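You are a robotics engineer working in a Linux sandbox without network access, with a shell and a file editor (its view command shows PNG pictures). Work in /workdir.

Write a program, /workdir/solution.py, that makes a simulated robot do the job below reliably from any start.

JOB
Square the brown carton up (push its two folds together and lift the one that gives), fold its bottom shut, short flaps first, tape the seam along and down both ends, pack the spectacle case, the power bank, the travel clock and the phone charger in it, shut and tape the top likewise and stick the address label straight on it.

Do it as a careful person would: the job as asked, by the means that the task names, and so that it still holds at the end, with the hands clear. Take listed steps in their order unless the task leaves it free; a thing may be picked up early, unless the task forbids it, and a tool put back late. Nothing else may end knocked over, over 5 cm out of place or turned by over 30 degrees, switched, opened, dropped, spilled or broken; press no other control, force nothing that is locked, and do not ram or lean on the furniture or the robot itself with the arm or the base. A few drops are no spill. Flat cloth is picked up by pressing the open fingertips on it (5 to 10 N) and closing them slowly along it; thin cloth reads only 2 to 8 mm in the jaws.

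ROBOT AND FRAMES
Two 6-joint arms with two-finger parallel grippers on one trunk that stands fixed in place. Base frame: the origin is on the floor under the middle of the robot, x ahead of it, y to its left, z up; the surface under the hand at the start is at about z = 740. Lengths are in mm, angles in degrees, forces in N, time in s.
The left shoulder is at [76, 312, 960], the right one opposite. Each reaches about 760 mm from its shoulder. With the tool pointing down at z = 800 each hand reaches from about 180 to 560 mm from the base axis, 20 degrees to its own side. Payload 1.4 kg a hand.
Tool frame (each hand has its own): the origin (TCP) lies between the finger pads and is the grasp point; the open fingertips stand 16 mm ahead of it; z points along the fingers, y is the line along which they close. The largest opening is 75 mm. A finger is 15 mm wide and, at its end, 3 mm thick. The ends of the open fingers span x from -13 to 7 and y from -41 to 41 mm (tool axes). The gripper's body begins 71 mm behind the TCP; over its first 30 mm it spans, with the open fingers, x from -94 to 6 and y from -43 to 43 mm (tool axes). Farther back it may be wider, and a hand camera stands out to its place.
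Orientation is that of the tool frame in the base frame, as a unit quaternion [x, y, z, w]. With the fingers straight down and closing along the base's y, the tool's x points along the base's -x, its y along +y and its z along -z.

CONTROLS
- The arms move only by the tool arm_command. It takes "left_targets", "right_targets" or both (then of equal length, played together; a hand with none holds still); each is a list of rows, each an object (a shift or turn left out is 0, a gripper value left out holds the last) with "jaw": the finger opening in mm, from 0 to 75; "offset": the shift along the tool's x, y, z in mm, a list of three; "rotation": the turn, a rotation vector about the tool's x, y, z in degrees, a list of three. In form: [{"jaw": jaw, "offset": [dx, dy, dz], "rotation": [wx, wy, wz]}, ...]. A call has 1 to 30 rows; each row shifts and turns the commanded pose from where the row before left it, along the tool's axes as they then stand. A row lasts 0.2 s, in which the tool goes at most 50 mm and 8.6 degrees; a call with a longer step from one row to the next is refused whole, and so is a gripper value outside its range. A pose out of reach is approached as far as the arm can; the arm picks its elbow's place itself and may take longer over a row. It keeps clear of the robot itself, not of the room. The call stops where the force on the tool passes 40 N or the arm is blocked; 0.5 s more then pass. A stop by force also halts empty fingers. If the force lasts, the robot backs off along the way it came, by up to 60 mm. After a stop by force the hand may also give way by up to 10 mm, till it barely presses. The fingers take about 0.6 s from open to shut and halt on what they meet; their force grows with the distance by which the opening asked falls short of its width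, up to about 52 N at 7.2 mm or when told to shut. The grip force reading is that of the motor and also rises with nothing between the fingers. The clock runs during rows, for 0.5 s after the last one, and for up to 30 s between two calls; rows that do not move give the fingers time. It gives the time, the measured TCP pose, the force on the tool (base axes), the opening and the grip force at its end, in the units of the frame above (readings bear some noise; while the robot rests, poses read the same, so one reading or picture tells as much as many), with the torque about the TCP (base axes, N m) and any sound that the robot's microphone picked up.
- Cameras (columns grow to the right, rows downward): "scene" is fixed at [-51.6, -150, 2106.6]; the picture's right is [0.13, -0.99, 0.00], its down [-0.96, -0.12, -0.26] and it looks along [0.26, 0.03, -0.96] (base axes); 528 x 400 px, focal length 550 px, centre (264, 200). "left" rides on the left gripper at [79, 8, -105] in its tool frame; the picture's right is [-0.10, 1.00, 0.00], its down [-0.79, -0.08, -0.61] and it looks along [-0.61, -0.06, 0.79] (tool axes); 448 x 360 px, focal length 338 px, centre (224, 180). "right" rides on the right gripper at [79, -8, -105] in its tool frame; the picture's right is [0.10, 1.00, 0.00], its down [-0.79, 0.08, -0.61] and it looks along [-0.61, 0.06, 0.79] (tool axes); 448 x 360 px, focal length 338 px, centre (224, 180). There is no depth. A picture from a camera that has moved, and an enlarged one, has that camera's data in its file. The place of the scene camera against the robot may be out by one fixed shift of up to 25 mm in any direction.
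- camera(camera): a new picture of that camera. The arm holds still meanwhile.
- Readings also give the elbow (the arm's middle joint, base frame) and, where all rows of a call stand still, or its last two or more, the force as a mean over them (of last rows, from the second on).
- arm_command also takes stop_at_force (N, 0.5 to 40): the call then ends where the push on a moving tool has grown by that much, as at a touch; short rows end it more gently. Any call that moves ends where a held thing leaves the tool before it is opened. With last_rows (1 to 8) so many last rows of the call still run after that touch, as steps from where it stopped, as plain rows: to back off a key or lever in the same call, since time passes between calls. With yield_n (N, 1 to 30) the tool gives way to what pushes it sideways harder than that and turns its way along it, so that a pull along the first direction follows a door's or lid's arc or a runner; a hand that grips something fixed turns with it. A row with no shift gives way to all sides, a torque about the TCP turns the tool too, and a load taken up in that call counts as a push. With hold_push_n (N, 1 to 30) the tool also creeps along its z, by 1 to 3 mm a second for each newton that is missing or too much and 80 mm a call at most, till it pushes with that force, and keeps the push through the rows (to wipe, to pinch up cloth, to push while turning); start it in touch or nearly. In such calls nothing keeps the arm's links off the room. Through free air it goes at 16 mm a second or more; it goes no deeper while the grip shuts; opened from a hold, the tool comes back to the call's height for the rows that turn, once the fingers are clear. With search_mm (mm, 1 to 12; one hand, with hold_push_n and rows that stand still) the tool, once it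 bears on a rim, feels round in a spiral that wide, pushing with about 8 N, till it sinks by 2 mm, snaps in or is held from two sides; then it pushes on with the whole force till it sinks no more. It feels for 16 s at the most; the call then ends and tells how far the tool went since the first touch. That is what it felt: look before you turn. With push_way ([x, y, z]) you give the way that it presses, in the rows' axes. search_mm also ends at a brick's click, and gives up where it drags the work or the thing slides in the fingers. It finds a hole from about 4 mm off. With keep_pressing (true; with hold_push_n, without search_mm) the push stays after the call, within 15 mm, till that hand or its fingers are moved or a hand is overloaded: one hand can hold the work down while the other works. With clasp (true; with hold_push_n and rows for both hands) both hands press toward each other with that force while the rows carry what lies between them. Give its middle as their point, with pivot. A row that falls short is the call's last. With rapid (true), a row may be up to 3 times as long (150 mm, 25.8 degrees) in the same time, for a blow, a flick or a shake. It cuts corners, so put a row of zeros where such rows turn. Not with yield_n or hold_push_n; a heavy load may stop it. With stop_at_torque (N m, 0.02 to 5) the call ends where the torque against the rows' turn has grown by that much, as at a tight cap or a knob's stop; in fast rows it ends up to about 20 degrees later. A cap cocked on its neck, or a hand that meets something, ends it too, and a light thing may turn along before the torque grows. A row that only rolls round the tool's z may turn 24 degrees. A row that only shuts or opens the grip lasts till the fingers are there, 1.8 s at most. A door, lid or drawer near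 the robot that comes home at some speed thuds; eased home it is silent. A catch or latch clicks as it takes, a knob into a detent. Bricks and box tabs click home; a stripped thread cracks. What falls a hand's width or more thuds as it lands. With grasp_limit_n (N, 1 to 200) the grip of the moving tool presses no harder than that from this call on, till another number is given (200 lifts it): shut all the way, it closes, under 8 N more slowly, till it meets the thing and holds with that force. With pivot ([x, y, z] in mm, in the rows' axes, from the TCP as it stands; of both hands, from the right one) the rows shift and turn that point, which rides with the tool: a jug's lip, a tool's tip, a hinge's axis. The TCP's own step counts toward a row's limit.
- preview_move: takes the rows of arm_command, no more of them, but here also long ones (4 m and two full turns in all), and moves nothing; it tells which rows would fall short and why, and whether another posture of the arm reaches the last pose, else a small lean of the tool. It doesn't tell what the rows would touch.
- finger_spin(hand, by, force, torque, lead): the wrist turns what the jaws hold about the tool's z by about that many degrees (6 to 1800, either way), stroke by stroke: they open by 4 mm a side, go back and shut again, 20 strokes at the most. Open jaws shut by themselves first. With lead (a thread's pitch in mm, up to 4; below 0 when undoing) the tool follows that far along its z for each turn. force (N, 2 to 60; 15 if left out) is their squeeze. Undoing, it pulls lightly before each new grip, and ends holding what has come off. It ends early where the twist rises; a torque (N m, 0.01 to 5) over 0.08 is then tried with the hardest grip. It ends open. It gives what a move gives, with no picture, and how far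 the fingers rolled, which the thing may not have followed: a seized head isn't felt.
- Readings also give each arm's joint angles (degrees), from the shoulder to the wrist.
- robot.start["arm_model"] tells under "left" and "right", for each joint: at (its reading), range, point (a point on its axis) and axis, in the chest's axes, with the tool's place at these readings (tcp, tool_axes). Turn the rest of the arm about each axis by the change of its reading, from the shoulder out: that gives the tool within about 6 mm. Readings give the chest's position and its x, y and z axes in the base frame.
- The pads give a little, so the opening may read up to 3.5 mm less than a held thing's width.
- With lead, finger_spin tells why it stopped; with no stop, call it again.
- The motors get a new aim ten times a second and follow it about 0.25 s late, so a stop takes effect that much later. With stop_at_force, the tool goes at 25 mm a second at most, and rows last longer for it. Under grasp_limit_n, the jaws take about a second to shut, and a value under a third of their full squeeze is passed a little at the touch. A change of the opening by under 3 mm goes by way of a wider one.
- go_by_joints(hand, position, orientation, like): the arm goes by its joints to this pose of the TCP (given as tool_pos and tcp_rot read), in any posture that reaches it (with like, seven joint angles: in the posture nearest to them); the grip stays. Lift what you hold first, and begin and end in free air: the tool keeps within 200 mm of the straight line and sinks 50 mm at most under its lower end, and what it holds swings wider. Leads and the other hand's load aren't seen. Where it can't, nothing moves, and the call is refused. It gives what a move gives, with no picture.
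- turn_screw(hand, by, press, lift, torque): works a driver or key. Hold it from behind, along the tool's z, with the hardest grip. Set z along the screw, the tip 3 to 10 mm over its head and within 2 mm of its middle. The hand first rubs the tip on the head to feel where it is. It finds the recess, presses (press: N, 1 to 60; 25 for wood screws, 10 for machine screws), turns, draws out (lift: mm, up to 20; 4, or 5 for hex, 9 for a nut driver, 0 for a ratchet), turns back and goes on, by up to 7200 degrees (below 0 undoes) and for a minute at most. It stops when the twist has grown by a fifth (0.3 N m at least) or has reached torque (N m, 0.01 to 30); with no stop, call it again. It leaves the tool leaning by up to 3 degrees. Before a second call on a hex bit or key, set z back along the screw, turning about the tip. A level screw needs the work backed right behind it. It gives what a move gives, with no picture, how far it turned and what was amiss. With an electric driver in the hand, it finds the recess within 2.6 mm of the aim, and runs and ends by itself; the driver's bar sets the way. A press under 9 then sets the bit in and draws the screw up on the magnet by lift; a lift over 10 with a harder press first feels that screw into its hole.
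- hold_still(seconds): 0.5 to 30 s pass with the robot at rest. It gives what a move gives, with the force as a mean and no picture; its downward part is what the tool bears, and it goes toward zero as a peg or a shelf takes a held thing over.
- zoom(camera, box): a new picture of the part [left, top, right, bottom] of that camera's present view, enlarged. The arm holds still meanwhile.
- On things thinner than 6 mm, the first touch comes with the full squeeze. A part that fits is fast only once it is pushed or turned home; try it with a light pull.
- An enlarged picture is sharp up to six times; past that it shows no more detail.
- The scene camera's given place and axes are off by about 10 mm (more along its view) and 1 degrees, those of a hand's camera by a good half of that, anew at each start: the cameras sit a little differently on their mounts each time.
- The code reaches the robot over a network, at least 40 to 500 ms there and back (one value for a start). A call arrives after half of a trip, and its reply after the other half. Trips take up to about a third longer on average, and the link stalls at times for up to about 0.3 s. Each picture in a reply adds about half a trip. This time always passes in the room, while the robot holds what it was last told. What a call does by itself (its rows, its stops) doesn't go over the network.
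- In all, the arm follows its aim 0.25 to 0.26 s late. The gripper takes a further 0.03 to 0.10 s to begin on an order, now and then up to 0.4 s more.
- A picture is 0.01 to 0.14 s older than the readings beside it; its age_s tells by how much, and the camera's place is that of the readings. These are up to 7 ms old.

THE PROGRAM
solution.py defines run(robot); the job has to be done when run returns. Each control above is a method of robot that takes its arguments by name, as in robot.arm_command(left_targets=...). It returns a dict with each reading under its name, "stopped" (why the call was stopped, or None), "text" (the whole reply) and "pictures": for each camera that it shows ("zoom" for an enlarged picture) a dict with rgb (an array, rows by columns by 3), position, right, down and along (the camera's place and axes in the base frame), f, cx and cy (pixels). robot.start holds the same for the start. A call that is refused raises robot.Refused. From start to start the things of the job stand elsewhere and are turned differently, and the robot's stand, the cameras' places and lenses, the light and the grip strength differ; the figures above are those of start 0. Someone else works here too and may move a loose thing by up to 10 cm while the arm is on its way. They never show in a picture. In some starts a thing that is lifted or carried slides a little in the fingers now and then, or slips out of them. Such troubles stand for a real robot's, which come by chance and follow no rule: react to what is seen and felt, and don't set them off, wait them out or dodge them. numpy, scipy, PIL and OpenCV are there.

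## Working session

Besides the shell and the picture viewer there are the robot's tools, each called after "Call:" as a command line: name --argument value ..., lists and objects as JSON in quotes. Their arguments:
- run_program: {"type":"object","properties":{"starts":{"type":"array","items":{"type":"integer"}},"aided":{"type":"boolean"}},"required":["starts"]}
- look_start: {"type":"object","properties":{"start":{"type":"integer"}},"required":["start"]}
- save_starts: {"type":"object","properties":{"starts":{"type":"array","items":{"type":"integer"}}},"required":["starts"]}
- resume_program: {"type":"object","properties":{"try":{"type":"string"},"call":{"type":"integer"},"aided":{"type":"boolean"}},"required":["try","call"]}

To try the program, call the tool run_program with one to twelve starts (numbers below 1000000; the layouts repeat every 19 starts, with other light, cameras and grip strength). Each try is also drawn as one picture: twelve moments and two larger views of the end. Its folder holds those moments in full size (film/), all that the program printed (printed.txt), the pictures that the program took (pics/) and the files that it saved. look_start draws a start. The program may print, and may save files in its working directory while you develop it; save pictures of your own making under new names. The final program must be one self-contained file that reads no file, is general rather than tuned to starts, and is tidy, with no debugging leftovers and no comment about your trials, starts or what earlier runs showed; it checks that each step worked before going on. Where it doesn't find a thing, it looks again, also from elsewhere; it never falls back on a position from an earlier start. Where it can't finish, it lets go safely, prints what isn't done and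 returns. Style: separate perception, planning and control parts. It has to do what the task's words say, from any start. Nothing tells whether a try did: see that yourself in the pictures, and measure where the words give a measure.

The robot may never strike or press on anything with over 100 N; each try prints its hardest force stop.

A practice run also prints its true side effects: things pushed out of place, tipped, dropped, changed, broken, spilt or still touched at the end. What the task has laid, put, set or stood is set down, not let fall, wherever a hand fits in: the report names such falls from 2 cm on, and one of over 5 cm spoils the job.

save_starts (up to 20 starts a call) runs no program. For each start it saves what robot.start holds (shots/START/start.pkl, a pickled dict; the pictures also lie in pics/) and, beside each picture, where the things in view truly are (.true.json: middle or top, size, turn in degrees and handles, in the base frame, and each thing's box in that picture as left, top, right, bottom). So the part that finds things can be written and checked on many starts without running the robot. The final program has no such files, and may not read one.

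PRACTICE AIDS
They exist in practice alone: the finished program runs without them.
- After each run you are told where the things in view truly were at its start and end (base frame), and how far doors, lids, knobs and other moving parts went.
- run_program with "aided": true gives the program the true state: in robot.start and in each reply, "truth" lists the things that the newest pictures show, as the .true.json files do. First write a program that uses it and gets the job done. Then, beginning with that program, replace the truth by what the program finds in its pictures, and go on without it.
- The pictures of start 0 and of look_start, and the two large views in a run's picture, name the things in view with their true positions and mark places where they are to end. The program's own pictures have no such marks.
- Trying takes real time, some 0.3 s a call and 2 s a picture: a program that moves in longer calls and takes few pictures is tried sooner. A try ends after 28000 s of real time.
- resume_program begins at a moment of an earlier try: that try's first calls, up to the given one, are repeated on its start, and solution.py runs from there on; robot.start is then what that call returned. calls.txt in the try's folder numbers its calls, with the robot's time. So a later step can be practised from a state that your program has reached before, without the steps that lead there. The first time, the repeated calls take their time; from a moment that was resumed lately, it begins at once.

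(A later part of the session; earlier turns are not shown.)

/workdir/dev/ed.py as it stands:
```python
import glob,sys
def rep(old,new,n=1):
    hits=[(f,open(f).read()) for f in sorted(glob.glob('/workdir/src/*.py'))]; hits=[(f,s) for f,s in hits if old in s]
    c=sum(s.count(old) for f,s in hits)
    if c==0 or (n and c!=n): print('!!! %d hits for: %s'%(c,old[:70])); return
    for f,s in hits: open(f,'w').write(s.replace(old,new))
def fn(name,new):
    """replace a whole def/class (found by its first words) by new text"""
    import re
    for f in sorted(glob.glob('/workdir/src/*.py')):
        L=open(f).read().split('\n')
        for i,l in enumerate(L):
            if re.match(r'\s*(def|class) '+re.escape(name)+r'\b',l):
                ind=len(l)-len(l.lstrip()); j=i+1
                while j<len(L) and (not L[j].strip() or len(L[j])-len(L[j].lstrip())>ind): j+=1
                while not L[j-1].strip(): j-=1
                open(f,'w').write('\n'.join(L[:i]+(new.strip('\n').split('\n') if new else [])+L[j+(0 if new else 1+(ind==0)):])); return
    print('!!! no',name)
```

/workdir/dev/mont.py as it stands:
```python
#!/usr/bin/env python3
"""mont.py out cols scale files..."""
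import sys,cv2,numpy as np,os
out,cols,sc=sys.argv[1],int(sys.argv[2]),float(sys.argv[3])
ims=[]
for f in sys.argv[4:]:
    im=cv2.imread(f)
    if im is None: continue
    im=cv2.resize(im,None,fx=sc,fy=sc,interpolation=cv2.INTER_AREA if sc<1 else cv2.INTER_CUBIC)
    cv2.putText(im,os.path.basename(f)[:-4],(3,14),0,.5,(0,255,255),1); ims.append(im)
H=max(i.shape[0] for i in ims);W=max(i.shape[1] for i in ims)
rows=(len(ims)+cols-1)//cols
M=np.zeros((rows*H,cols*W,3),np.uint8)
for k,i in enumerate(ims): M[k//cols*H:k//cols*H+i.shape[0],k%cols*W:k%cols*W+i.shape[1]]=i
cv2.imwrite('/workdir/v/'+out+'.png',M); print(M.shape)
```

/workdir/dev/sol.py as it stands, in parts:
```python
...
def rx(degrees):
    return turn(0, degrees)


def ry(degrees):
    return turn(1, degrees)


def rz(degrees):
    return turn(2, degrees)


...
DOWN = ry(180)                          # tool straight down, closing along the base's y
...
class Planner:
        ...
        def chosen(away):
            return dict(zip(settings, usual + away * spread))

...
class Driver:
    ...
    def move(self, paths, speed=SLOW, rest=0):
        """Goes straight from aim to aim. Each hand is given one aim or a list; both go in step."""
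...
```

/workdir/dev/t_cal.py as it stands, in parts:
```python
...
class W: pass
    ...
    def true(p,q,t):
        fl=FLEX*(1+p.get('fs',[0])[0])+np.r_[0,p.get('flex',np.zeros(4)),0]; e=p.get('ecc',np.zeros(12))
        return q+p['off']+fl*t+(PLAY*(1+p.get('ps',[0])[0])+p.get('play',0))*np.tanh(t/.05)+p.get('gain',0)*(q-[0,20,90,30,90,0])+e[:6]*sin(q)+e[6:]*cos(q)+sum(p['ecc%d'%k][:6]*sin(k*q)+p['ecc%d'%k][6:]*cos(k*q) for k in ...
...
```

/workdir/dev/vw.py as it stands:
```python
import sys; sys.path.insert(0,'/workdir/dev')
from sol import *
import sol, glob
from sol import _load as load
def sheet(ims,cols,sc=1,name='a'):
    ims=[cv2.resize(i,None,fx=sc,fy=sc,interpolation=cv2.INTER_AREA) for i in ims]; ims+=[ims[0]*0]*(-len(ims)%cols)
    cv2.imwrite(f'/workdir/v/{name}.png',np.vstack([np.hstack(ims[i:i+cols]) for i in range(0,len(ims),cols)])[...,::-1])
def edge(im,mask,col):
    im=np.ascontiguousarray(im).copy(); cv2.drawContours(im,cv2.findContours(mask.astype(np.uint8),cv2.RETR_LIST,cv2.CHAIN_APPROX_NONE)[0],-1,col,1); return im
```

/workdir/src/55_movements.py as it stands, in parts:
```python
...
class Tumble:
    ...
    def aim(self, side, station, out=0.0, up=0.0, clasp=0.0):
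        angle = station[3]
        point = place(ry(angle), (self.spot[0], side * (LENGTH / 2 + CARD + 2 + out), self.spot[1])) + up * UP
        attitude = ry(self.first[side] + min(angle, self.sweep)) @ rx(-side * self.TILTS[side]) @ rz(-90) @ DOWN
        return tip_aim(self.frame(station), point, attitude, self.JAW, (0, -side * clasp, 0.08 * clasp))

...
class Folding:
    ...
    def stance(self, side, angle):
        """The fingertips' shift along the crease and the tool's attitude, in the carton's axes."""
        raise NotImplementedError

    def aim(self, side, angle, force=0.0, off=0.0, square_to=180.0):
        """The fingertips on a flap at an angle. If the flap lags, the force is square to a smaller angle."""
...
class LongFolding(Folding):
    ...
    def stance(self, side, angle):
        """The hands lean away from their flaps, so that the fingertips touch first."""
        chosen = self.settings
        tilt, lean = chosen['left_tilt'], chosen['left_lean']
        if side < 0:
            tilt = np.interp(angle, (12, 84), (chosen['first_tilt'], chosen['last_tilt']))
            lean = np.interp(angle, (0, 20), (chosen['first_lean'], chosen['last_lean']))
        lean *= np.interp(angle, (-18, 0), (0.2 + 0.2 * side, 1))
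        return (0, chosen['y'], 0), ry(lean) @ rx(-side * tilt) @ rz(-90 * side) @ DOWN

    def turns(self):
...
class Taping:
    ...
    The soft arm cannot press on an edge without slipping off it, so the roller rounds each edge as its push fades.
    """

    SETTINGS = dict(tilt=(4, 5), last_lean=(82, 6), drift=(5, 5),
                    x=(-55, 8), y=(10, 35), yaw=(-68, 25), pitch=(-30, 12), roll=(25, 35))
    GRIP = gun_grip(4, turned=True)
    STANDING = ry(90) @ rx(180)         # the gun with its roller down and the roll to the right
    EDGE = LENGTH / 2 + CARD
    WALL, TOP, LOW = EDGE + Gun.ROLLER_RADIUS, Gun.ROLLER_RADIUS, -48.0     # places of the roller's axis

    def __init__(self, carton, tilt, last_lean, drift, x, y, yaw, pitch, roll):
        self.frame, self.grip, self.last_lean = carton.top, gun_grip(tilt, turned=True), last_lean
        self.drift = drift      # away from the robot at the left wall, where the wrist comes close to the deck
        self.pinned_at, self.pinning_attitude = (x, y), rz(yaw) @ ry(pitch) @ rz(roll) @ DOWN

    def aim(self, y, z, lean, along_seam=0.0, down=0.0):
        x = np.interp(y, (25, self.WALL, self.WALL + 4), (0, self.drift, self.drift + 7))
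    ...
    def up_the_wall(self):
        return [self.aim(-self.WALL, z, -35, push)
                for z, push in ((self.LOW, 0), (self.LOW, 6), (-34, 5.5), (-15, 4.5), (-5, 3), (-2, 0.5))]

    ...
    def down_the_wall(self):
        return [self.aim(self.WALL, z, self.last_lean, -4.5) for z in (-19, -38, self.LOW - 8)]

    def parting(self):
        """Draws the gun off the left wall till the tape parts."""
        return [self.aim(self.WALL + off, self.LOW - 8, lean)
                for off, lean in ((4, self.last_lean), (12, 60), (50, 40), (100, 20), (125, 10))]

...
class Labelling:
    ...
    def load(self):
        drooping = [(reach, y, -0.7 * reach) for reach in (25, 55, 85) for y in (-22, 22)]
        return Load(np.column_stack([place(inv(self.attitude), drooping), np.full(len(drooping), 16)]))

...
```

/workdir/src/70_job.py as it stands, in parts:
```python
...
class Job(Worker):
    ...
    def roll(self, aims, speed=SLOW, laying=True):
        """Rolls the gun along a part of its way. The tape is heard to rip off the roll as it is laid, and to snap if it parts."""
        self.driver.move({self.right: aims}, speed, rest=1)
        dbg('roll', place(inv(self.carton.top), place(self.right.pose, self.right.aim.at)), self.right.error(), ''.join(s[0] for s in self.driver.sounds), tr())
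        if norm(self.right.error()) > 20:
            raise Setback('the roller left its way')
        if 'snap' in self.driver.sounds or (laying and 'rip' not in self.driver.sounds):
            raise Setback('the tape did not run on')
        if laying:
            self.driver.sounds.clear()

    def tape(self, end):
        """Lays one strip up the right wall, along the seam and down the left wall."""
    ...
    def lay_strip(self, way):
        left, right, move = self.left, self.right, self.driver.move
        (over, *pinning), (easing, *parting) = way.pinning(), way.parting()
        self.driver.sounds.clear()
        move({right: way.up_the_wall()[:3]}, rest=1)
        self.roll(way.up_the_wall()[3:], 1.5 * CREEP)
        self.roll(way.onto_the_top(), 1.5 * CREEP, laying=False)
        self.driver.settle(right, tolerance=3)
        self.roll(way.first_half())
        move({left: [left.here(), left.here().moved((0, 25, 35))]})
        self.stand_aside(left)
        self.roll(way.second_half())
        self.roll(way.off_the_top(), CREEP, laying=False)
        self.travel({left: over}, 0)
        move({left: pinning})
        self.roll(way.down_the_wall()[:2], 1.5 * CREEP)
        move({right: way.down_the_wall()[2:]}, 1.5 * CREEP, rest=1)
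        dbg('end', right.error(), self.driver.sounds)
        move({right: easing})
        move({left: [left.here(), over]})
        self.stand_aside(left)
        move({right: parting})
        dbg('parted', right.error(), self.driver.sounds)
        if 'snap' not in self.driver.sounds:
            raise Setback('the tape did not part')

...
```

```bash
cd /workdir && dev/lf 16 100_start{4,5,6,7} 101_start{9,11,13,14} 2>&1 | cut -c1-280; dev/seg 101 11 603 610 220; dev/seg 101 11 694 698 220
```

```text
100_start4 short 83/84 lw 92 carton 491,-128,792 y-93 | 4:9/10 7:14/14 8:16/16 9.3:17/18 10.6:19/20 12:20/22 13.5:15/24 15:14/26 6.6:15/24 7:16/24 10:16/25
100_start4 short 83/83 lw 91 carton 495,-120,792 y-88 | 4:15/17 7:23/24 8:32/32 9.3:49/51 6.6:71/79 7:88/89 10:90/90
100_start5 short 84/93 lw 89 carton 490,-124,792 y-91 | 4:10/10 7:23/14 8:36/15 9.3:42/18 10.6:57/34 7.3:59/41 6.6:75/53 7:90/46 10:90/31
100_start5 short 86/93 lw 89 carton 474,-125,792 y-89 | 4:53/25 7:53/25 8:53/25 7.3:55/25 6.6:75/25 7:90/25 10:90/25 4:90/25 7:90/27 8:90/56 6.6:90/79 7:90/90 10:90/90
100_start6 short 83/83 lw 90 carton 494,-121,792 y-88 | 4:10/12 7:25/19 8:26/25 9.3:28/27 10.6:50/44 7.3:54/56 6.6:72/74 7:90/85 10:90/90
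100_start7 short 83/93 lw 91 carton 474,-120,792 y-88 | 4:10/10 7:21/18 8:24/32 9.3:43/42 7.3:53/57 6.6:72/71 7:90/87 10:90/90
101_start9 short 83/93 lw 90 carton 480,-126,792 y-90 | 4:10/9 7:22/18 8:29/24 9.3:43/36 7.3:51/51 6.6:69/69 7:88/84 10:90/90
101_start11 short 84/84 lw 90 carton 468,-123,792 y-89 | 4:10/10 7:22/20 8:27/26 9.3:34/35 7.3:47/52 6.6:55/70 8.6:70/78 7:79/85 10:90/90
101_start13 short 84/84 lw 90 carton 493,-123,792 y-89 | 4:10/11 7:24/23 8:29/28 9.3:50/54 6.6:76/78 7:90/88 10:90/90
101_start14 short 84/84 lw 90 carton 468,-121,792 y-89 | 4:9/10 7:23/21 8:28/27 9.3:43/40 7.3:52/62 6.6:68/75 7:87/90 10:90/90
603 arm r[375,-561,828] w22 bbf:90 btf:90 c468,-124,792 y-89 t90 fbf:90 ftf:90 lbf:90 ltf:90 rbf:90? rtf:90 
604 arm r[354,-580,1131] w22 bbf:90 btf:90 c468,-124,792 y-89 t90 fbf:90 ftf:90 lbf:90 ltf:90 rbf:90? rtf:90 
605 arm r[401,-454,934] w22 bbf:90 btf:90 c468,-124,792 y-89 t90 fbf:90 ftf:90 lbf:90 ltf:90 rbf:90? rtf:90 
606 arm r[401,-396,940] w22 bbf:90 btf:90 c468,-124,792 y-89 t90 fbf:90 ftf:90 lbf:90 ltf:90 rbf:90? rtf:90 
607 arm r[401,-396,941] w22 bbf:90 btf:90 c468,-124,792 y-89 t90 fbf:90 ftf:90 lbf:90 ltf:90 rbf:90? rtf:90 
608 arm r[401,-396,942] w22 bbf:90 btf:90 c468,-124,792 y-89 t90 fbf:90 ftf:90 lbf:90 ltf:90 rbf:90? rtf:90 
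609 arm r[399,-381,954] w22 bbf:90 btf:90 c468,-124,792 y-89 t90 fbf:90 ftf:90 lbf:90 ltf:90 rbf:90? rtf:90 !! heard: rip, snap, rip
610 arm r[400,-383,985] w22 bbf:90 btf:90 c469,-124,792 y-89 t90 fbf:90 ftf:90 lbf:90 ltf:90 rbf:90? rtf:90 !! heard: rip
# 610 roll [  -2.  -124.    -5.7] [-2.   1.3 -3.7] rsrr bbf:90 btf:90 c469,-124,792 y-89 t90 fbf:90 ftf:90 lbf:90 ltf:90 rbf:90? rtf:90
# 610 SETBACK the tape did not run on | <lambda>:2517 tape:2324 lay_strip:2339 roll:2310
694 arm r[402,-396,938] w22 bbf:90 btf:90 c467,-123,792 y-88 t90 fbf:90 ftf:90 lbf:90 ltf:90 rbf:90? rtf:90 
695 arm r[402,-396,941] w22 bbf:90 btf:90 c467,-123,792 y-88 t90 fbf:90 ftf:90 lbf:90 ltf:90 rbf:90? rtf:90 
696 arm r[403,-398,942] w22 bbf:90 btf:90 c467,-123,792 y-88 t90 fbf:90 ftf:90 lbf:90 ltf:90 rbf:90? rtf:90 
697 arm r[402,-382,954] w22 bbf:90 btf:90 c467,-123,792 y-88 t90 fbf:90 ftf:90 lbf:90 ltf:90 rbf:90? rtf:90 !! heard: rip
698 arm r[401,-384,987] w22 bbf:90 btf:90 c467,-123,792 y-88 t90 fbf:90 ftf:90 lbf:90 ltf:90 rbf:90? rtf:90 !! heard: rip
# 698 roll [  -1.3 -123.4   -3.9] [-1.3  2.  -1.9] rr bbf:90 btf:90 c467,-123,792 y-88 t90 fbf:90 ftf:90 lbf:90 ltf:90 rbf:90? rtf:90
```

```bash
cd /workdir && python3 - <<'EOF'
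import sys; sys.path.insert(0,'dev')
from ed import *
rep('''        return (0, chosen['y'], 0), ry(lean) @ rx(-side * tilt) @ rz(-90 * side) @ DOWN
''','''        return (7 * (side < 0 and angle <= 0), chosen['y'], 0), ry(lean) @ rx(-side * tilt) @ rz(-90 * side) @ DOWN
''')
rep('''"""The fingertips' shift along the crease and the tool's attitude, in the carton's axes."""''','''"""The fingertips' shift and the tool's attitude, in the carton's axes."""''')
rep('''Gun.ROLLER_RADIUS, -48.0     # places''','''Gun.ROLLER_RADIUS, -44.0     # places''')
rep('''for z in (-19, -38, self.LOW - 8)]''','''for z in (-19, -38, self.LOW - 10)]''')
rep('''self.aim(self.WALL + off, self.LOW - 8, lean)''','''self.aim(self.WALL + off, self.LOW - 10, lean)''')
rep('''        self.driver.sounds.clear()
        move({right: way.up_the_wall()[:3]}, rest=1)
''','''        move({right: way.up_the_wall()[:3]}, rest=1)
        self.driver.sounds.clear()
''')
EOF
cat /tmp/dry15.txt | cut -c1-200; grep -h "roll \[" runs/10[01]_start*/log.txt | awk '{print}' | grep -E '\-12[0-9]\.' | cut -c1-80 | head -30
```

```text
# 262 roll [  -0.3 -124.1   -2.2] [-0.3  1.3 -0.2] r bbf:91 bw:90 carton 327,-12
# 551 roll [  -2.2 -124.    -3.1] [-2.2  1.3 -1.1] rr bbf:90 btf:91 bw:90 carton
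# 625 roll [   0.6 -124.8   -3.6] [ 0.6  0.7 -1.6] rr bbf:90 btf:90 bw:90 carton
# 699 roll [  -1.2 -124.4   -2.9] [-1.3  1.  -0.9] rr bbf:90 btf:90 bw:90 carton
# 305 roll [  -1.5 -125.7   -6. ] [-1.5 -0.3 -4. ] r bbf:90 bw:88 carton 341,-12
# 642 roll [  -1.8 -125.3   -5.9] [-1.9  0.1 -3.9] rr bbf:90 btf:90 bw:90 carton
# 254 roll [  -1.2 -125.4   -4.9] [-1.2 -0.1 -2.9] rr bbf:90 bw:91 carton 339,-1
# 606 roll [   0.5 -125.    -5.5] [ 0.5  0.5 -3.5] r bbf:90 btf:90 bw:91 carton 
# 281 roll [  -3.3 -121.7   -6.1] [-3.4  3.6 -4.1] rr bbf:91 bw:90 carton 338,-1
# 566 roll [  -1.1 -123.6   -1.3] [-1.1  1.7  0.7] rr bbf:90 btf:90 bw:90 carton
# 243 roll [  -1.7 -125.6   -3. ] [-1.6 -0.3 -1. ] rr bbf:91 bw:89 carton 324,-1
# 598 roll [  -2.1 -123.7   -1.3] [-2.2  1.6  0.7] rr bbf:90 btf:90 bw:90 carton
# 297 roll [  -0.2 -125.5   -3.4] [-0.2 -0.1 -1.4] rr bbf:90 bw:88 carton 322,-1
# 305 roll [  -2.  -121.5   -5.4] [-2.1  3.9 -3.4] rr bbf:91 bw:90 carton 316,-1
# 610 roll [  -2.  -124.    -5.7] [-2.   1.3 -3.7] rsrr bbf:90 btf:90 bw:90 cart
# 653 roll [  -0.6 -125.2   -5.2] [-0.6  0.2 -3.2] rsrr bbf:90 btf:90 bw:90 cart
# 698 roll [  -1.3 -123.4   -3.9] [-1.3  2.  -1.9] rr bbf:90 btf:90 bw:90 carton
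# 283 roll [   0.7 -127.3   -6. ] [ 0.7 -1.9 -4. ] rr bbf:90 bw:90 carton 340,-1
# 628 roll [  -0.9 -126.    -5.7] [-0.9 -0.6 -3.7] rr bbf:90 btf:90 bw:90 carton
# 244 roll [  -1.6 -125.7   -3.9] [-1.6 -0.3 -1.9] rr bbf:90 bw:90 carton 316,-1
# 549 roll [  -3.4 -125.1   -3.3] [-3.4  0.3 -1.3] rsr bbf:90 btf:90 bw:90 carto
# 593 roll [  -3.4 -123.7   -2.7] [-3.4  1.6 -0.7] r bbf:90 btf:90 bw:90 carton 
# 241 roll [   0.5 -124.3   -3.6] [ 0.4  1.1 -1.6] rr bbf:91 bw:90 carton 327,-1
# 538 roll [   1.9 -125.    -5.3] [ 1.9  0.5 -3.3] r bbf:90 btf:90 bw:90 carton 
```

```bash
cd /workdir && for f in runs/10[01]_start*/log.txt; do grep -B2 -E "roll \[.*-12[0-9]\..*\] r " $f | sed 's/bbf.*!!/!!/; s/bbf.*//' ; done
```

```text
261 arm r[414,-378,1031] w22 !! heard: rip
262 arm r[415,-380,1065] w22 
# 262 roll [  -0.3 -124.1   -2.2] [-0.3  1.3 -0.2] r 
304 arm r[434,-375,1015] w22 !! heard: rip
305 arm r[433,-377,1048] w22 
# 305 roll [  -1.5 -125.7   -6. ] [-1.5 -0.3 -4. ] r 
605 arm r[418,-374,968] w22 !! heard: rip
606 arm r[417,-376,1000] w22 
# 606 roll [   0.5 -125.    -5.5] [ 0.5  0.5 -3.5] r 
592 arm r[397,-380,960] w22 !! heard: rip
593 arm r[398,-382,991] w22 
# 593 roll [  -3.4 -123.7   -2.7] [-3.4  1.6 -0.7] r 
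537 arm r[408,-385,958] w22 !! heard: rip
538 arm r[410,-387,991] w22 
# 538 roll [   1.9 -125.    -5.3] [ 1.9  0.5 -3.3] r 
```

```bash
cd /workdir && python3 - <<'EOF'
import sys; sys.path.insert(0,'dev')
from ed import *
rep('''        move({right: way.up_the_wall()[:3]}, rest=1)
        self.driver.sounds.clear()
''','''        self.driver.sounds.clear()
        move({right: way.up_the_wall()[:3]}, rest=1)
        del self.driver.sounds[:-1]     # it does no harm if the tape parts at the first touch and takes again
''')
rep('''Gun.ROLLER_RADIUS, -44.0     # places''','''Gun.ROLLER_RADIUS, -45.0     # places''')
EOF
./build.sh "dict()"; cat build.sh; sleep 120; cat /tmp/dry15.txt | cut -c1-200; ps aux | grep dryrun | head -3
```

```text
#!/bin/bash
# build.sh "dict(stop=3)"  -> development build;  build.sh final -> the finished file
cd /workdir
if [ "$1" = final ]; then cat src/*.py | grep -v -E '^\s*(dbg|keep)\(' > solution.py
else (echo "import os; os.environ['OMP_NUM_THREADS']=os.environ['OPENBLAS_NUM_THREADS']='1'"; cat src/*.py; sed "s|__CFG__|${1:-dict()}|" dev/harness.py; cat dev/patch.py 2>/dev/null) > solution.py; cp solution.py dev/sol.py; fi
python3 -c "import ast;ast.parse(open('solution.py').read())"
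== 15 flat 340,-245/0 st 404,-166 feeder 510,20/0 cpu 130 7r-lim-2
    6:fold {x=-32.5 left_lean=-12.7 right_lean=-12.8 left_tilt=8.3 right_tilt=6.5} 10.0  pen5.6
    7:fold {y=23.1 left_tilt=40.0 left_lean=-20.6 first_tilt=60.0 last_tilt=43.0 first_lean=7.5 last_lean=6.5} 66.0 r0J4=85 r3*J4=86 pen11.9
    8:taping {tilt=9.1 last_lean=90.9 drift=8.8 x=-58.5 y=33.1 yaw=-82.0 pitch=-34.5 roll=3.0} 16.3 Garms3=9
    10:tumble {middle=-31.1 skew=6.7 short_by=-9.9 x=-6.2 z=1.3 turning_x=8.7 yaw=3.9} 5.0  pen0.1
    15:fold {x=-24.3 left_lean=-1.3 right_lean=-1.4 left_tilt=8.3 right_tilt=8.2} 7.2  pen6.6
    16:fold {y=11.0 left_tilt=43.7 left_lean=-19.7 first_tilt=35.0 last_tilt=43.2 first_lean=9.9 last_lean=9.0} 29.4 r3*J4=83 r2s31:leaflet=1 pen0.0
    17:taping {tilt=6.9 last_lean=88.5 drift=4.9 x=-59.1 y=42.4 yaw=-74.3 pitch=-22.9 roll=32.8} 6.3 
    18:FAIL the left arm cannot take the pose that is needed [from: ] [to: l0s14:carton=-15] ['take_label', 'travel', '_route2'] 2485
agent    17101  0.0  0.0   4320  2632 ?        S    02:01   0:00 grep dryrun
```

```bash
cd /workdir && cat src/30_things.py; cat dev/dryrun.py | head -80; ls shots | head -30
```

```text
# ======================================================================================================
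# MODELS OF THE THINGS
# ======================================================================================================

def rounded_block(length, width, low, high, radius, bevel=0.0, centre=(0, 0)):
    """The corners of a block with rounded upright edges and a bevelled top and bottom."""
    angles = np.arange(0, 360, 22.5) + 11.25
    rim = np.column_stack([cos(angles), sin(angles)])
    core = np.sign(rim) * (vec(length, width) / 2 - radius) + centre
    layers = {(low, bevel), (low + bevel, 0), (high - bevel, 0), (high, bevel)}
    return np.vstack([np.column_stack([core + (radius - inset) * 1.01 * rim, np.full(len(rim), z)])
                      for z, inset in layers])


class Thing:
    """A rigid thing on the table. Its frame is on the table top, with x along its length."""

    WEIGHT, MASS_CENTRE = 1.0, (0, 0, 0)
    SET_IN = ()         # the colours that must be seen round it

    def __init__(self, name, colours, parts, symmetry=180):
        self.name, self.colours, self.parts, self.symmetry = name, colours, parts, symmetry
        self.pose = None
        self.low, self.high = np.vstack(parts).min(axis=0), np.vstack(parts).max(axis=0)
        self.size = self.high - self.low
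        self.width, self.jaw = self.size[1], OPEN       # where it is gripped, and the opening for that

    def spheres(self):
        radius = self.size[2] / 2
        x, y = self.size[:2] / 2 - radius
        return np.array([(a, b, radius, radius) for a in np.linspace(-x, x, int(x / 15) + 2) for b in (-y, y)])

    def load(self, grip):
        spheres = self.spheres()
        return Load(np.column_stack([place(inv(grip), spheres[:, :3]), spheres[:, 3]]), self.WEIGHT,
                    tuple(place(inv(grip), self.MASS_CENTRE)), self, grip)

    def solids(self, pose=None):
        return [place(self.pose if pose is None else pose, part) for part in self.parts]

    def boxes(self, pose=None):
        return [Box((self.pose if pose is None else pose) @ shift(*(part.min(axis=0) + part.max(axis=0)) / 2),
                    np.ptp(part, axis=0) / 2) for part in self.parts]


def on_table(x, y, yaw=0.0):
    return shift(x, y, TABLE) @ rz(yaw)


def goods():
    """The things to pack, in the order in which they go in."""
    return [Thing('spectacle case', ('wine',), [rounded_block(135, 52, 0, 34, 18, 7)]),
            Thing('power bank', ('blue',), [rounded_block(92, 52, 0, 23, 6, 2)]),
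            Thing('travel clock', ('green',), [rounded_block(54, 54, 0, 26, 8, 2)], 90),
            Thing('phone charger', ('white', 'grey'), [rounded_block(48, 42, 0, 28, 5, 2)])]


class Feeder(Thing):
    """The label feeder, known by the white label that lies on it. Its frame is under the middle of the label."""

    LABEL = vec(114, 76, 75)    # the label's length and width, and its height over the table
    SET_IN = ('black',)

    def __init__(self):
        super().__init__('address label', ('white', 'grey'), self.label_at(self.LABEL[2]).parts)

    @classmethod
    def label_at(cls, height):
        """The label by itself, lying flat at a height over the table."""
        return Thing('label', ('white', 'grey'), [rounded_block(*cls.LABEL[:2], height - 0.5, height, 2)])

    def boxes(self, pose=None):
        pose = self.pose if pose is None else pose
        return [Box(pose @ shift(26, 0, 37), vec(60, 60, 38)), *super().boxes(pose)]


class Gun(Thing):
    """The tape gun, which lies on its side. Its frame is under the roller, with x from the handle to the roller."""

    MIDDLE = 29.0       # the height of its middle plane as it lies
    ROLLER, ROLLER_RADIUS = vec(1, 4, MIDDLE), 12.0
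    JAW = 56.0
    ROLL = (-106, 60)
    WEIGHT, MASS_CENTRE = 3.7, (-125, 48, MIDDLE)
    SPHERES = vec(0, 0, MIDDLE, 0) + ([(0, 0, z, 13) for z in (-15, 0, 15)] + [(-35, 15, 0, 26), (-160, 65, -20, 15)]
                                      + [(-106 + 27 * cos(a), 60 + 27 * sin(a), 0, 32) for a in range(0, 360, 60)]
                                      + [(x, 30, 0, 17) for x in range(-170, -296, -22)])

    def __init__(self):
        hub = rounded_block(74, 74, 55, 56, 37, centre=self.ROLL)
        handle = place(shift(-230, 29.5) @ rz(2.2), rounded_block(130, 24, 13, 45, 5, 4))
        super().__init__('tape gun', ('red',), [hub, handle], 360)
        self.width, self.jaw = 24.0, self.JAW

    def spheres(self):
        return self.SPHERES

    def boxes(self, pose=None):
        pose = self.pose if pose is None else pose
        roll = [Box(pose @ shift(*self.ROLL, 28) @ rz(angle), vec(52, 22, 28)) for angle in range(0, 180, 45)]
        return roll + [Box(pose @ shift(-25, 10, 28), vec(38, 23, 28)), super().boxes(pose)[1]]


LENGTH, WIDTH, CARD = 220.0, 150.0, 3.4         # inside the carton, and the thickness of its card
LONG_WALL, SHORT_WALL, FLAP, TUBE = 101.0, 93.0, 75.0, 252.0
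NEAR, FAR, LEFT, RIGHT = range(4)
UPRIGHT, AJAR, SHUT = (0, 0, 0, 0), (55, 55, 88, 88), (90, 90, 90, 90)      # the flaps' angles


@dataclass
class Carton:
    """The carton. Its frame is in the middle of its walls, with y along it and z towards the end being worked on."""
    x: float
    y: float
    yaw: float = 0.0
    corner: float = 2.0             # the angle between its walls, 90 when square
    flaps: tuple = UPRIGHT          # how far the near, far, left and right flap of that end are folded in
    lying: bool = True              # that end is towards the robot; else it is up
    other_end_shut: bool = False
    name = 'carton'

    @property
    def pose(self):
        standing = LONG_WALL / 2 + CARD if self.other_end_shut else TUBE / 2
        height = CARD + WIDTH / 2 * sin(self.corner) if self.lying else standing
        return on_table(self.x, self.y, self.yaw) @ shift(z=height) @ ry(-90 * self.lying)

    @property
    def top(self):
        """The frame in the middle of the shut end's outer face."""
        return self.pose @ shift(z=LONG_WALL / 2 + CARD / 2)

    def wall(self, which):
        """A wall's frame, with x pointing out and z as the carton's, and the wall's length and height."""
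        across = vec(sin(self.corner), -cos(self.corner), 0) * WIDTH / 2
        if which in (NEAR, FAR):
            return self.pose @ rz(180 * (which == NEAR)) @ shift(*across) @ shift(CARD / 2), LENGTH, LONG_WALL
        end = rz(180 * (which == RIGHT)) @ shift(y=LENGTH / 2) @ rz(self.corner) @ shift(CARD / 2)
        return self.pose @ end, WIDTH, SHORT_WALL

    def flap(self, which, angle):
        """A flap's frame in the middle of its hinge, with z along the flap and x out of its outer face."""
        wall, _, height = self.wall(which)
        return wall @ shift(z=height / 2) @ ry(-angle)

    def wall_boxes(self):
        """The walls, with the flaps of the other end while these stand open."""
        below = CARD if self.other_end_shut else FLAP
        return [Box(wall @ shift(z=-below / 2), vec(CARD, length + CARD, height + below) / 2)
                for wall, length, height in map(self.wall, range(4))]

    def flap_boxes(self):
        return [Box(self.flap(which, angle) @ shift(z=FLAP / 2), vec(CARD, self.wall(which)[1] - CARD, FLAP) / 2)
                for which, angle in enumerate(self.flaps)]

    def boxes(self):
        return self.wall_boxes() + self.flap_boxes()

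    def solids(self):
        flaps = [box.corners() for box in self.flap_boxes()]
        body = [box.corners() for box in self.wall_boxes()]
        return [np.vstack(body + flaps)] if np.ptp(self.flaps) < 8 else [np.vstack(body)] + flaps


# dryrun.py [-v] layouts : kinematic run with perfect perception
import sys; sys.path.insert(0,'/workdir/dev')
from vw import *
V='-v' in sys.argv
def truth(st):
    T={}
    for f in glob.glob(f'/workdir/shots/{st}/pics/*.true.json')+glob.glob(f'/workdir/shots/{st}/*.true.json'):
        d=json.load(open(f))
        for t in (d if isinstance(d,list) else d['things']): T[t['name']]=t
    return T
class R:
    Refused=KeyError
def dry(st):
    T=truth(st); r=R(); r.start=pickle.load(open(f'/workdir/shots/{st}/start.pkl','rb')); job=Job(r); d=job.driver; P=job.planner; out=[]; cur=['']
    def note(*a): out.append(f'{cur[0]}:'+' '.join(map(sol._f,a)))
    def dbg(*a,**k):
        if len(a)>2 and isinstance(a[-2],dict) and (V or a[-1]>4): note(*a)
        if a[0]=='shift plan' and (V or a[2].min()>4): note(*a)
    sol.dbg=dbg; sol.keep=lambda *a:0
    worst={}
    def play(tracks,rest=0):
        for aims in zip(*tracks.values()):
            for h,a in zip(tracks,aims):
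                h.command=h.command_for(a); h.read=h.goal-sag(h.side,h.goal,h.effort)
                if a.jaw is not None: h.width=h.jaw=a.jaw
            for h in tracks:
                o=P.other(h); q=h.goal+h.effort/STIFFNESS
                for k,v in (('lim',min(h.margin(q),h.margin(h.goal))),('arm',min(P.arm_gap(h,q,None,o.goal+o.effort/STIFFNESS),P.arm_gap(h,h.goal))),('body',P.room_gap(h,q,None,set(P.obstacles)-{'robot'}))):
                    if v<0: worst[cur[0],h.name[0],k]=min(worst.get((cur[0],h.name[0],k),0),v)
    d.play=play; d.get_in_step=lambda h:0; d.wait=lambda s:0; d.views=lambda h,**k:[None]; d.settle=lambda *a,**k:0
    def grip(h,o): h.width=o or want[0]; h.aim=replace(h.aim,jaw=None); want[0]=0; return h.width
    d.grip=grip; want=[0]
    def spot(th,*a,**k): want[0]=(th.width-1.5)*(th is not job.feeder); job.note(th); return True
    job.spot=spot
    def roll(aims,*a,**k): d.move({job.right:aims}); d.sounds[:]=['snap']
    job.roll=roll
    sol.find_carton=lambda e,*a,**k:(e,1); sol.taped_share=sol.seen_share=lambda *a:1; sol.find_thing=lambda t,*a,**k:(t.pose,1)
    if 'patch_dry' in globals(): patch_dry(job)
    c=T['brown carton inside']; yaw=c['yaw']+90; F=on_table(*c['top'][:2],yaw)@shift(45,0); job.note(Carton(*place(F,(0,-75,0))[:2],yaw))
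    for th in job.items+[job.feeder]:
        t=T.get(th.name) or dict(centre=(230,330),yaw=0); th.pose=on_table(*t['centre'][:2],t['yaw']+90); job.note(th)
    t=T.get('red tape gun'); job.gun.pose=(on_table(*t['centre'][:2],t['yaw']) if t else F@shift(38,-398)@rz(5))@shift(141.5,-51); job.note(job.gun); job.gun_home=job.gun.pose
    l=T['carton leaflet']['centre'] if 'carton leaflet' in T else (F[0,3]+230,F[1,3]-65); job.leaflet=Box(facing((l[0]-18,l[1],883),(-cos(21),0,sin(21)),(0,0,1)),vec(168,235,2))
    job.table=TableTop.__new__(TableTop); job.table.outline=np.array([[(x,y)] for x,y in ((l[0]-400,l[1]-540),(l[0],l[1]-540),(l[0],l[1]+580),(l[0]-400,l[1]+580))],np.float32)
    P.obstacles['leaflet']=[job.leaflet]; P.obstacles['unseen back']=[Box(shift(job.leaflet.pose[0,3]+210,0,1000),vec(100,1500,900))]
    job.lay_out(); t0=time.process_time()
    for k,(name,step) in list(enumerate(job.steps()))[2:int(os.environ.get('STOP',99))]:
        if str(k) in os.environ.get('SKIP','').split(','):
            if k in (8,18): job.note(replace(job.carton,flaps=(90,)*4))
            continue
        cur[0]=k
        try: step(); os.environ.get('REC') and job.recover()
        except Setback as e:
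            note('FAIL',e,[f.name for f in traceback.extract_tb(e.__traceback__)][1:],traceback.extract_tb(e.__traceback__)[1].lineno); break
    print(f'== {st} flat {F[0,3]:.0f},{F[1,3]:.0f}/{yaw:.0f} st {job.station[0]:.0f},{job.station[1]:.0f} feeder {job.feeder.pose[0,3]:.0f},{job.feeder.pose[1,3]:.0f}/{heading(job.feeder.pose):.0f} cpu {time.process_time()-t0:.0f}',' '.join(f'{a}{b}-{c}{v:.0f}' for (a,b,c),v in worst.items()))
    for o in out: print('   ',o[:230])
    sys.stdout.flush()
if os.path.exists('/workdir/dev/drypatch.py'): exec(open('/workdir/dev/drypatch.py').read())
for st in [a for a in sys.argv[1:] if a[0]!='-']: dry(int(st))
0
1
10
11
12
13
14
15
16
17
18
2
3
4
5
6
7
8
9
```

```bash
cd /workdir && python3 - <<'EOF'
import json,glob
for st in range(19):
    T={}
    for f in glob.glob(f'/workdir/shots/{st}/pics/*.true.json')+glob.glob(f'/workdir/shots/{st}/*.true.json'):
        d=json.load(open(f))
        for t in (d if isinstance(d,list) else d['things']): T[t['name']]=t
    o=[]
    for n in ('brown carton inside','address label','carton leaflet','red tape gun'):
        t=T.get(n)
        if t:
            c=t.get('centre') or t.get('top'); o.append(f"{n[:12]} {c[0]:.0f},{c[1]:.0f}/{t.get('yaw',0):.0f}")
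    print(st,*o,[k for k in T if 'feed' in k or 'disp' in k],sep='  ')
EOF
ls runs/101_start15/ runs/101_start15/film; cat /tmp/dry15.txt | cut -c1-200 | tail -n +10
```

```text
0  brown carton 226,-117/-85  address labe 530,94/-96  carton leafl 569,-210/-90  ['label feeder']
1  brown carton 395,-245/-90  address labe 610,20/-90  carton leafl 668,-310/-90  ['label feeder']
2  brown carton 295,-145/-90  address labe 510,120/-90  ['label feeder']
3  brown carton 440,-264/-89  address labe 683,41/-95  carton leafl 705,-270/-92  []
4  brown carton 326,-250/-101  address labe 589,67/-86  carton leafl 598,-236/-87  []
5  brown carton 375,-224/-105  address labe 606,150/-81  []
6  brown carton 395,-145/-90  address labe 610,120/-90  carton leafl 669,-210/-90  red tape gun 478,-543/5  []
7  brown carton 295,-195/-90  address labe 510,70/-90  carton leafl 568,-260/-90  red tape gun 378,-593/5  []
8  brown carton 295,-145/-90  address labe 510,120/-90  carton leafl 569,-210/-90  []
9  brown carton 295,-145/-90  address labe 510,120/-90  carton leafl 569,-210/-90  ['label feeder']
10  brown carton 255,-232/-88  address labe 521,60/-94  carton leafl 564,-310/-91  []
11  brown carton 287,-148/-103  address labe 510,137/-122  carton leafl 561,-260/-88  []
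12  brown carton 445,-195/-90  address labe 660,70/-90  carton leafl 718,-260/-90  []
13  brown carton 420,-214/-90  address labe 608,130/-71  carton leafl 668,-260/-90  []
14  brown carton 260,-84/-86  address labe 472,150/-80  carton leafl 563,-166/-87  []
15  brown carton 295,-245/-90  address labe 510,20/-90  carton leafl 568,-310/-90  []
16  brown carton 295,-195/-90  address labe 510,70/-90  carton leafl 568,-260/-90  ['label feeder']
17  brown carton 394,-200/-98  address labe 550,33/-80  []
18  brown carton 247,-147/-80  address labe 535,215/-94  carton leafl 559,-191/-91  ['label feeder']
runs/101_start15/:
calls.txt
film
film.png
k_0074_spot.pkl
k_0074_survey.pkl
k_0079_spot.pkl
k_0086_spot.pkl
k_0098_spot.pkl
k_0104_spot.pkl
k_0114_carton.pkl
k_0117_spot.pkl
k_0121_spot.pkl
k_0127_spot.pkl
k_0139_spot.pkl
k_0146_spot.pkl
k_0159_carton.pkl
k_0183_carton.pkl
k_0195_carton.pkl
k_0199_carton.pkl
k_0203_carton.pkl
k_0209_carton.pkl
k_0213_carton.pkl
k_0219_carton.pkl
k_0224_carton.pkl
k_0228_carton.pkl
k_0232_carton.pkl
log.txt
pics
printed.txt
solution.py
state_1.pkl
state_2.pkl
state_3.pkl
state_4.pkl
state_5.pkl

runs/101_start15/film:
00_0s.png
01_21s.png
02_45s.png
03_63s.png
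04_83s.png
05_123s.png
06_151s.png
07_189s.png
08_224s.png
09_267s.png
10_358s.png
11_399s.png
```

```bash
cd /workdir && dev/g 101 15 '' 190 | tail -42
```

```text
# 117 spot travel clock 1.1 399,-78/-54 err 0.1,0.9/-0.5
# 118 shift plan travel clock [1.1 1.1 1.4 1.4]
# 121 spot travel clock 1.0 401,-81/-55 err 1.5,-1.9/-0.7
# 126 grasp [-0.6 1.2 0.6]
# 127 spot travel clock 1.1 401,-83/-54 err 2.1,-4.2/-0.5
# 132 set down [-0.4 1.3 4.9] 53.4
# 136 gun shift {tilt=-0.8 roll=0.4 last_roll=0.8 x=8.0 y=-43.8 turned=6.4} 1.1 pen0.0
# 139 spot tape gun 1.1 377,-643/4 err -0.7,0.2/-1.2
# 145 grasp [-0.2 0.2 -1. ]
# 146 spot tape gun 1.0 377,-643/4 err -0.6,0.4/-1.4
# 151 set down [-1.8 -1.5 3.4] 21.8
# 159 carton 0.83 344,-321/-1.2 c3.9 f[0 0 0 0] err [5.1 -1.3 -0.3] | carton 340,-245,742 y-90 t0
# 159 squaring 0 {x=-2.2 left_tilt=38.0 left_late_tilt=51.5 left_lean=-7.2 right_tilt=32.4 right_lean=-11.6} 1.5 
# 162 levels [-5.3 202.3 1.1 -2.1 -198.2 1.1]
# 163 contact [-5.6 201.8 1.6 3.6 -168.7 9.5] 8 0.4
# 164 0.0 152.6 [-3.9 204.2 0.7 4.2 -169.9 12. ] carton 340,-228,742 y-89 t0 lw:3
# 165 5 153.9 [-3.7 204.3 0.3 4.4 -170.3 20.8] carton 340,-228,742 y-90 t0 lw:6
# 166 12 152.9 [-3.3 203.9 0.7 1.7 -165.7 40.6] carton 340,-228,742 y-90 t0 lw:14
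# 167 19 152.2 [-3.3 203.8 1.2 0.1 -160.3 55.8] carton 340,-228,742 y-90 t0 lw:20
# 168 28 152.5 [-2.7 203.6 1.1 -1.3 -151.3 75.8] carton 340,-228,742 y-90 t0 lw:28
# 169 40 152.3 [-2.2 203.4 1.6 -2.1 -132.9 102.3] carton 340,-228,742 y-90 t0 lw:41
# 170 60 152.1 [-1.9 203.4 1.7 -2.9 -93.4 134.2] carton 340,-228,742 y-90 t0 lw:60
# 171 75 153.1 [-2.1 203.4 1.5 -3. -54.3 150.4] carton 340,-228,742 y-90 t0 lw:77
# 172 90 153.7 [-1.2 203.7 1.7 -3.5 -8.7 155. ] carton 340,-228,743 y-90 t1 lw:95
# 176 over [0.8 339.2 132.5 11. 111.1 111.8] carton 354,-207,742 y-89 t0 lw:135
# 183 carton 0.89 351,-233/0.4 c82.4 f[0 0 0 0] err [1.9 -1.6 -0.3] | carton 349,-221,742 y-90 t0 lw:82
# 184 tumble {middle=-27.9 skew=6.8 short_by=-14.9 x=1.8 z=2.9 turning_x=8.0 yaw=3.9} 13.0 pen1.8
# 187 span 233.4 [-1.6 2.4 -4.9] [0.1 -0.1 1. ] carton 349,-231,768 y-90 t1 lw:88
# 188 turned 232.8 [0.7 -2.9 13.9] [3. -4. -3.6] carton 293,-131,869 y-84 t68 lw:87
# 189 down 219.2 [-19.3 -10.5 14.2] [-3.7 3.7 0.9] btf:6 carton 310,-117,853 y-70 t56 lw:62
# 195 carton 0.47 332,-133/11.2 c84.7 f[0 0 0 0] err [45.5 -1.3 -59.3] | carton 285,-125,801 y-74 t24 lw:73
# 199 carton 0.38 330,-127/11.4 c90.3 f[0 0 0 0] err [44.9 -2.1 -59.3] | carton 285,-125,801 y-74 t24 lw:73
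# 203 carton 0.37 331,-126/11.6 c90.3 f[0 0 0 0] err [45.6 -0.7 -59.3] | carton 285,-126,801 y-74 t24 lw:73
# 203 SETBACK the carton is not as it should be | <lambda>:2521 tumble:2196 see_carton:1819
# 209 carton 0.48 333,-130/12.4 c82.5 f[0 0 0 0] err [44.7 5.7 -59.3] | carton 286,-126,801 y-74 t24 lw:73
# 213 carton 0.47 332,-127/11.5 c83.8 f[0 0 0 0] err [44.4 7. -59.3] | carton 286,-126,801 y-74 t24 lw:73
# 219 carton 0.41 333,-127/10.6 c84.9 f[0 0 0 0] err [45.2 6. -59.3] | carton 287,-126,801 y-74 t23 lw:73
# 219 SETBACK the carton is not as it should be | recover:1961 see_carton:1819
# 224 carton 0.42 335,-134/11.6 c86.2 f[0 0 0 0] err [46.8 -2.7 -59.3] | carton 287,-126,801 y-74 t23 lw:73
# 228 carton 0.35 333,-127/11.6 c90.3 f[0 0 0 0] err [44.9 -1.9 -59.3] | carton 288,-126,801 y-74 t23? lw:73
# 232 carton 0.34 324,-128/-74.6 c107.0 f[0 0 0 0] err [14.5 -7.9 -59.3] | carton 288,-126,801 y-74 t23 lw:73
# 232 SETBACK the carton is not as it should be | recover:1961 see_carton:1819
```

```bash
cd /workdir && python3 dev/mont.py a 2 1.0 runs/101_start15/film/09_267s.png runs/101_start15/film/10_358s.png runs/101_start15/film/11_399s.png; dev/seg 101 15 184 191 260; dev/g 101 15 'station|table'
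```

```text
(800, 1280, 3)
184 hol  bw:98 c349,-221,742 y-90 t0 lw:82 rw:82 
# 184 DONE 4 clock 298.0 real 251.5 cpu 41.8
# 184 STEP 5 standing it up
# 184 tumble {middle=-27.9 skew=6.8 short_by=-14.9 x=1.8 z=2.9 turning_x=8.0 yaw=3.9} 13.0  pen1.8
185 arm r[339,-404,850] w62 bw:98 c349,-221,742 y-90 t0 lw:82? rw:82 
186 arm l[334,-63,865] w62 bw:98 c349,-221,742 y-90 t0 lw:82 rw:82 
187 arm l[332,-108,858] w62 r[340,-357,845] w62 bw:92 c349,-231,768 y-90 t1 lw:88 rw:88 
# 187 span 233.4 [-1.6  2.4 -4.9] [ 0.1 -0.1  1. ] bw:92 c349,-231,768 y-90 t1 lw:88 rw:88
188 arm l[353,-6,921] w62 r[373,-253,896] w62 bw:93 c293,-131,869 y-84 t68 lw:87 rw:87 
# 188 turned 232.8 [ 0.7 -2.9 13.9] [ 3.  -4.  -3.6] bw:93 c293,-131,869 y-84 t68 lw:87 rw:87
189 arm l[368,-10,889] w62 r[401,-242,869] w62 btf:6 bw:118 c310,-117,853 y-70 t56 lw:62 rw:62 
# 189 down 219.2 [-19.3 -10.5  14.2] [-3.7  3.7  0.9] btf:6 bw:118 c310,-117,853 y-70 t56 lw:62 rw:62
190 arm l[383,51,898] w62 r[408,-293,892] w62 bw:107 c284,-125,801 y-73 t24 lw:73 rw:73 
191 arm l[272,74,1144] w75 bw:107 c284,-125,801 y-74 t24 lw:73? rw:73 
# 74 table [[160. -810.]] [[560. 310.]]
# 74 station ((403.4498537716415), -122.0, 1.5)
```

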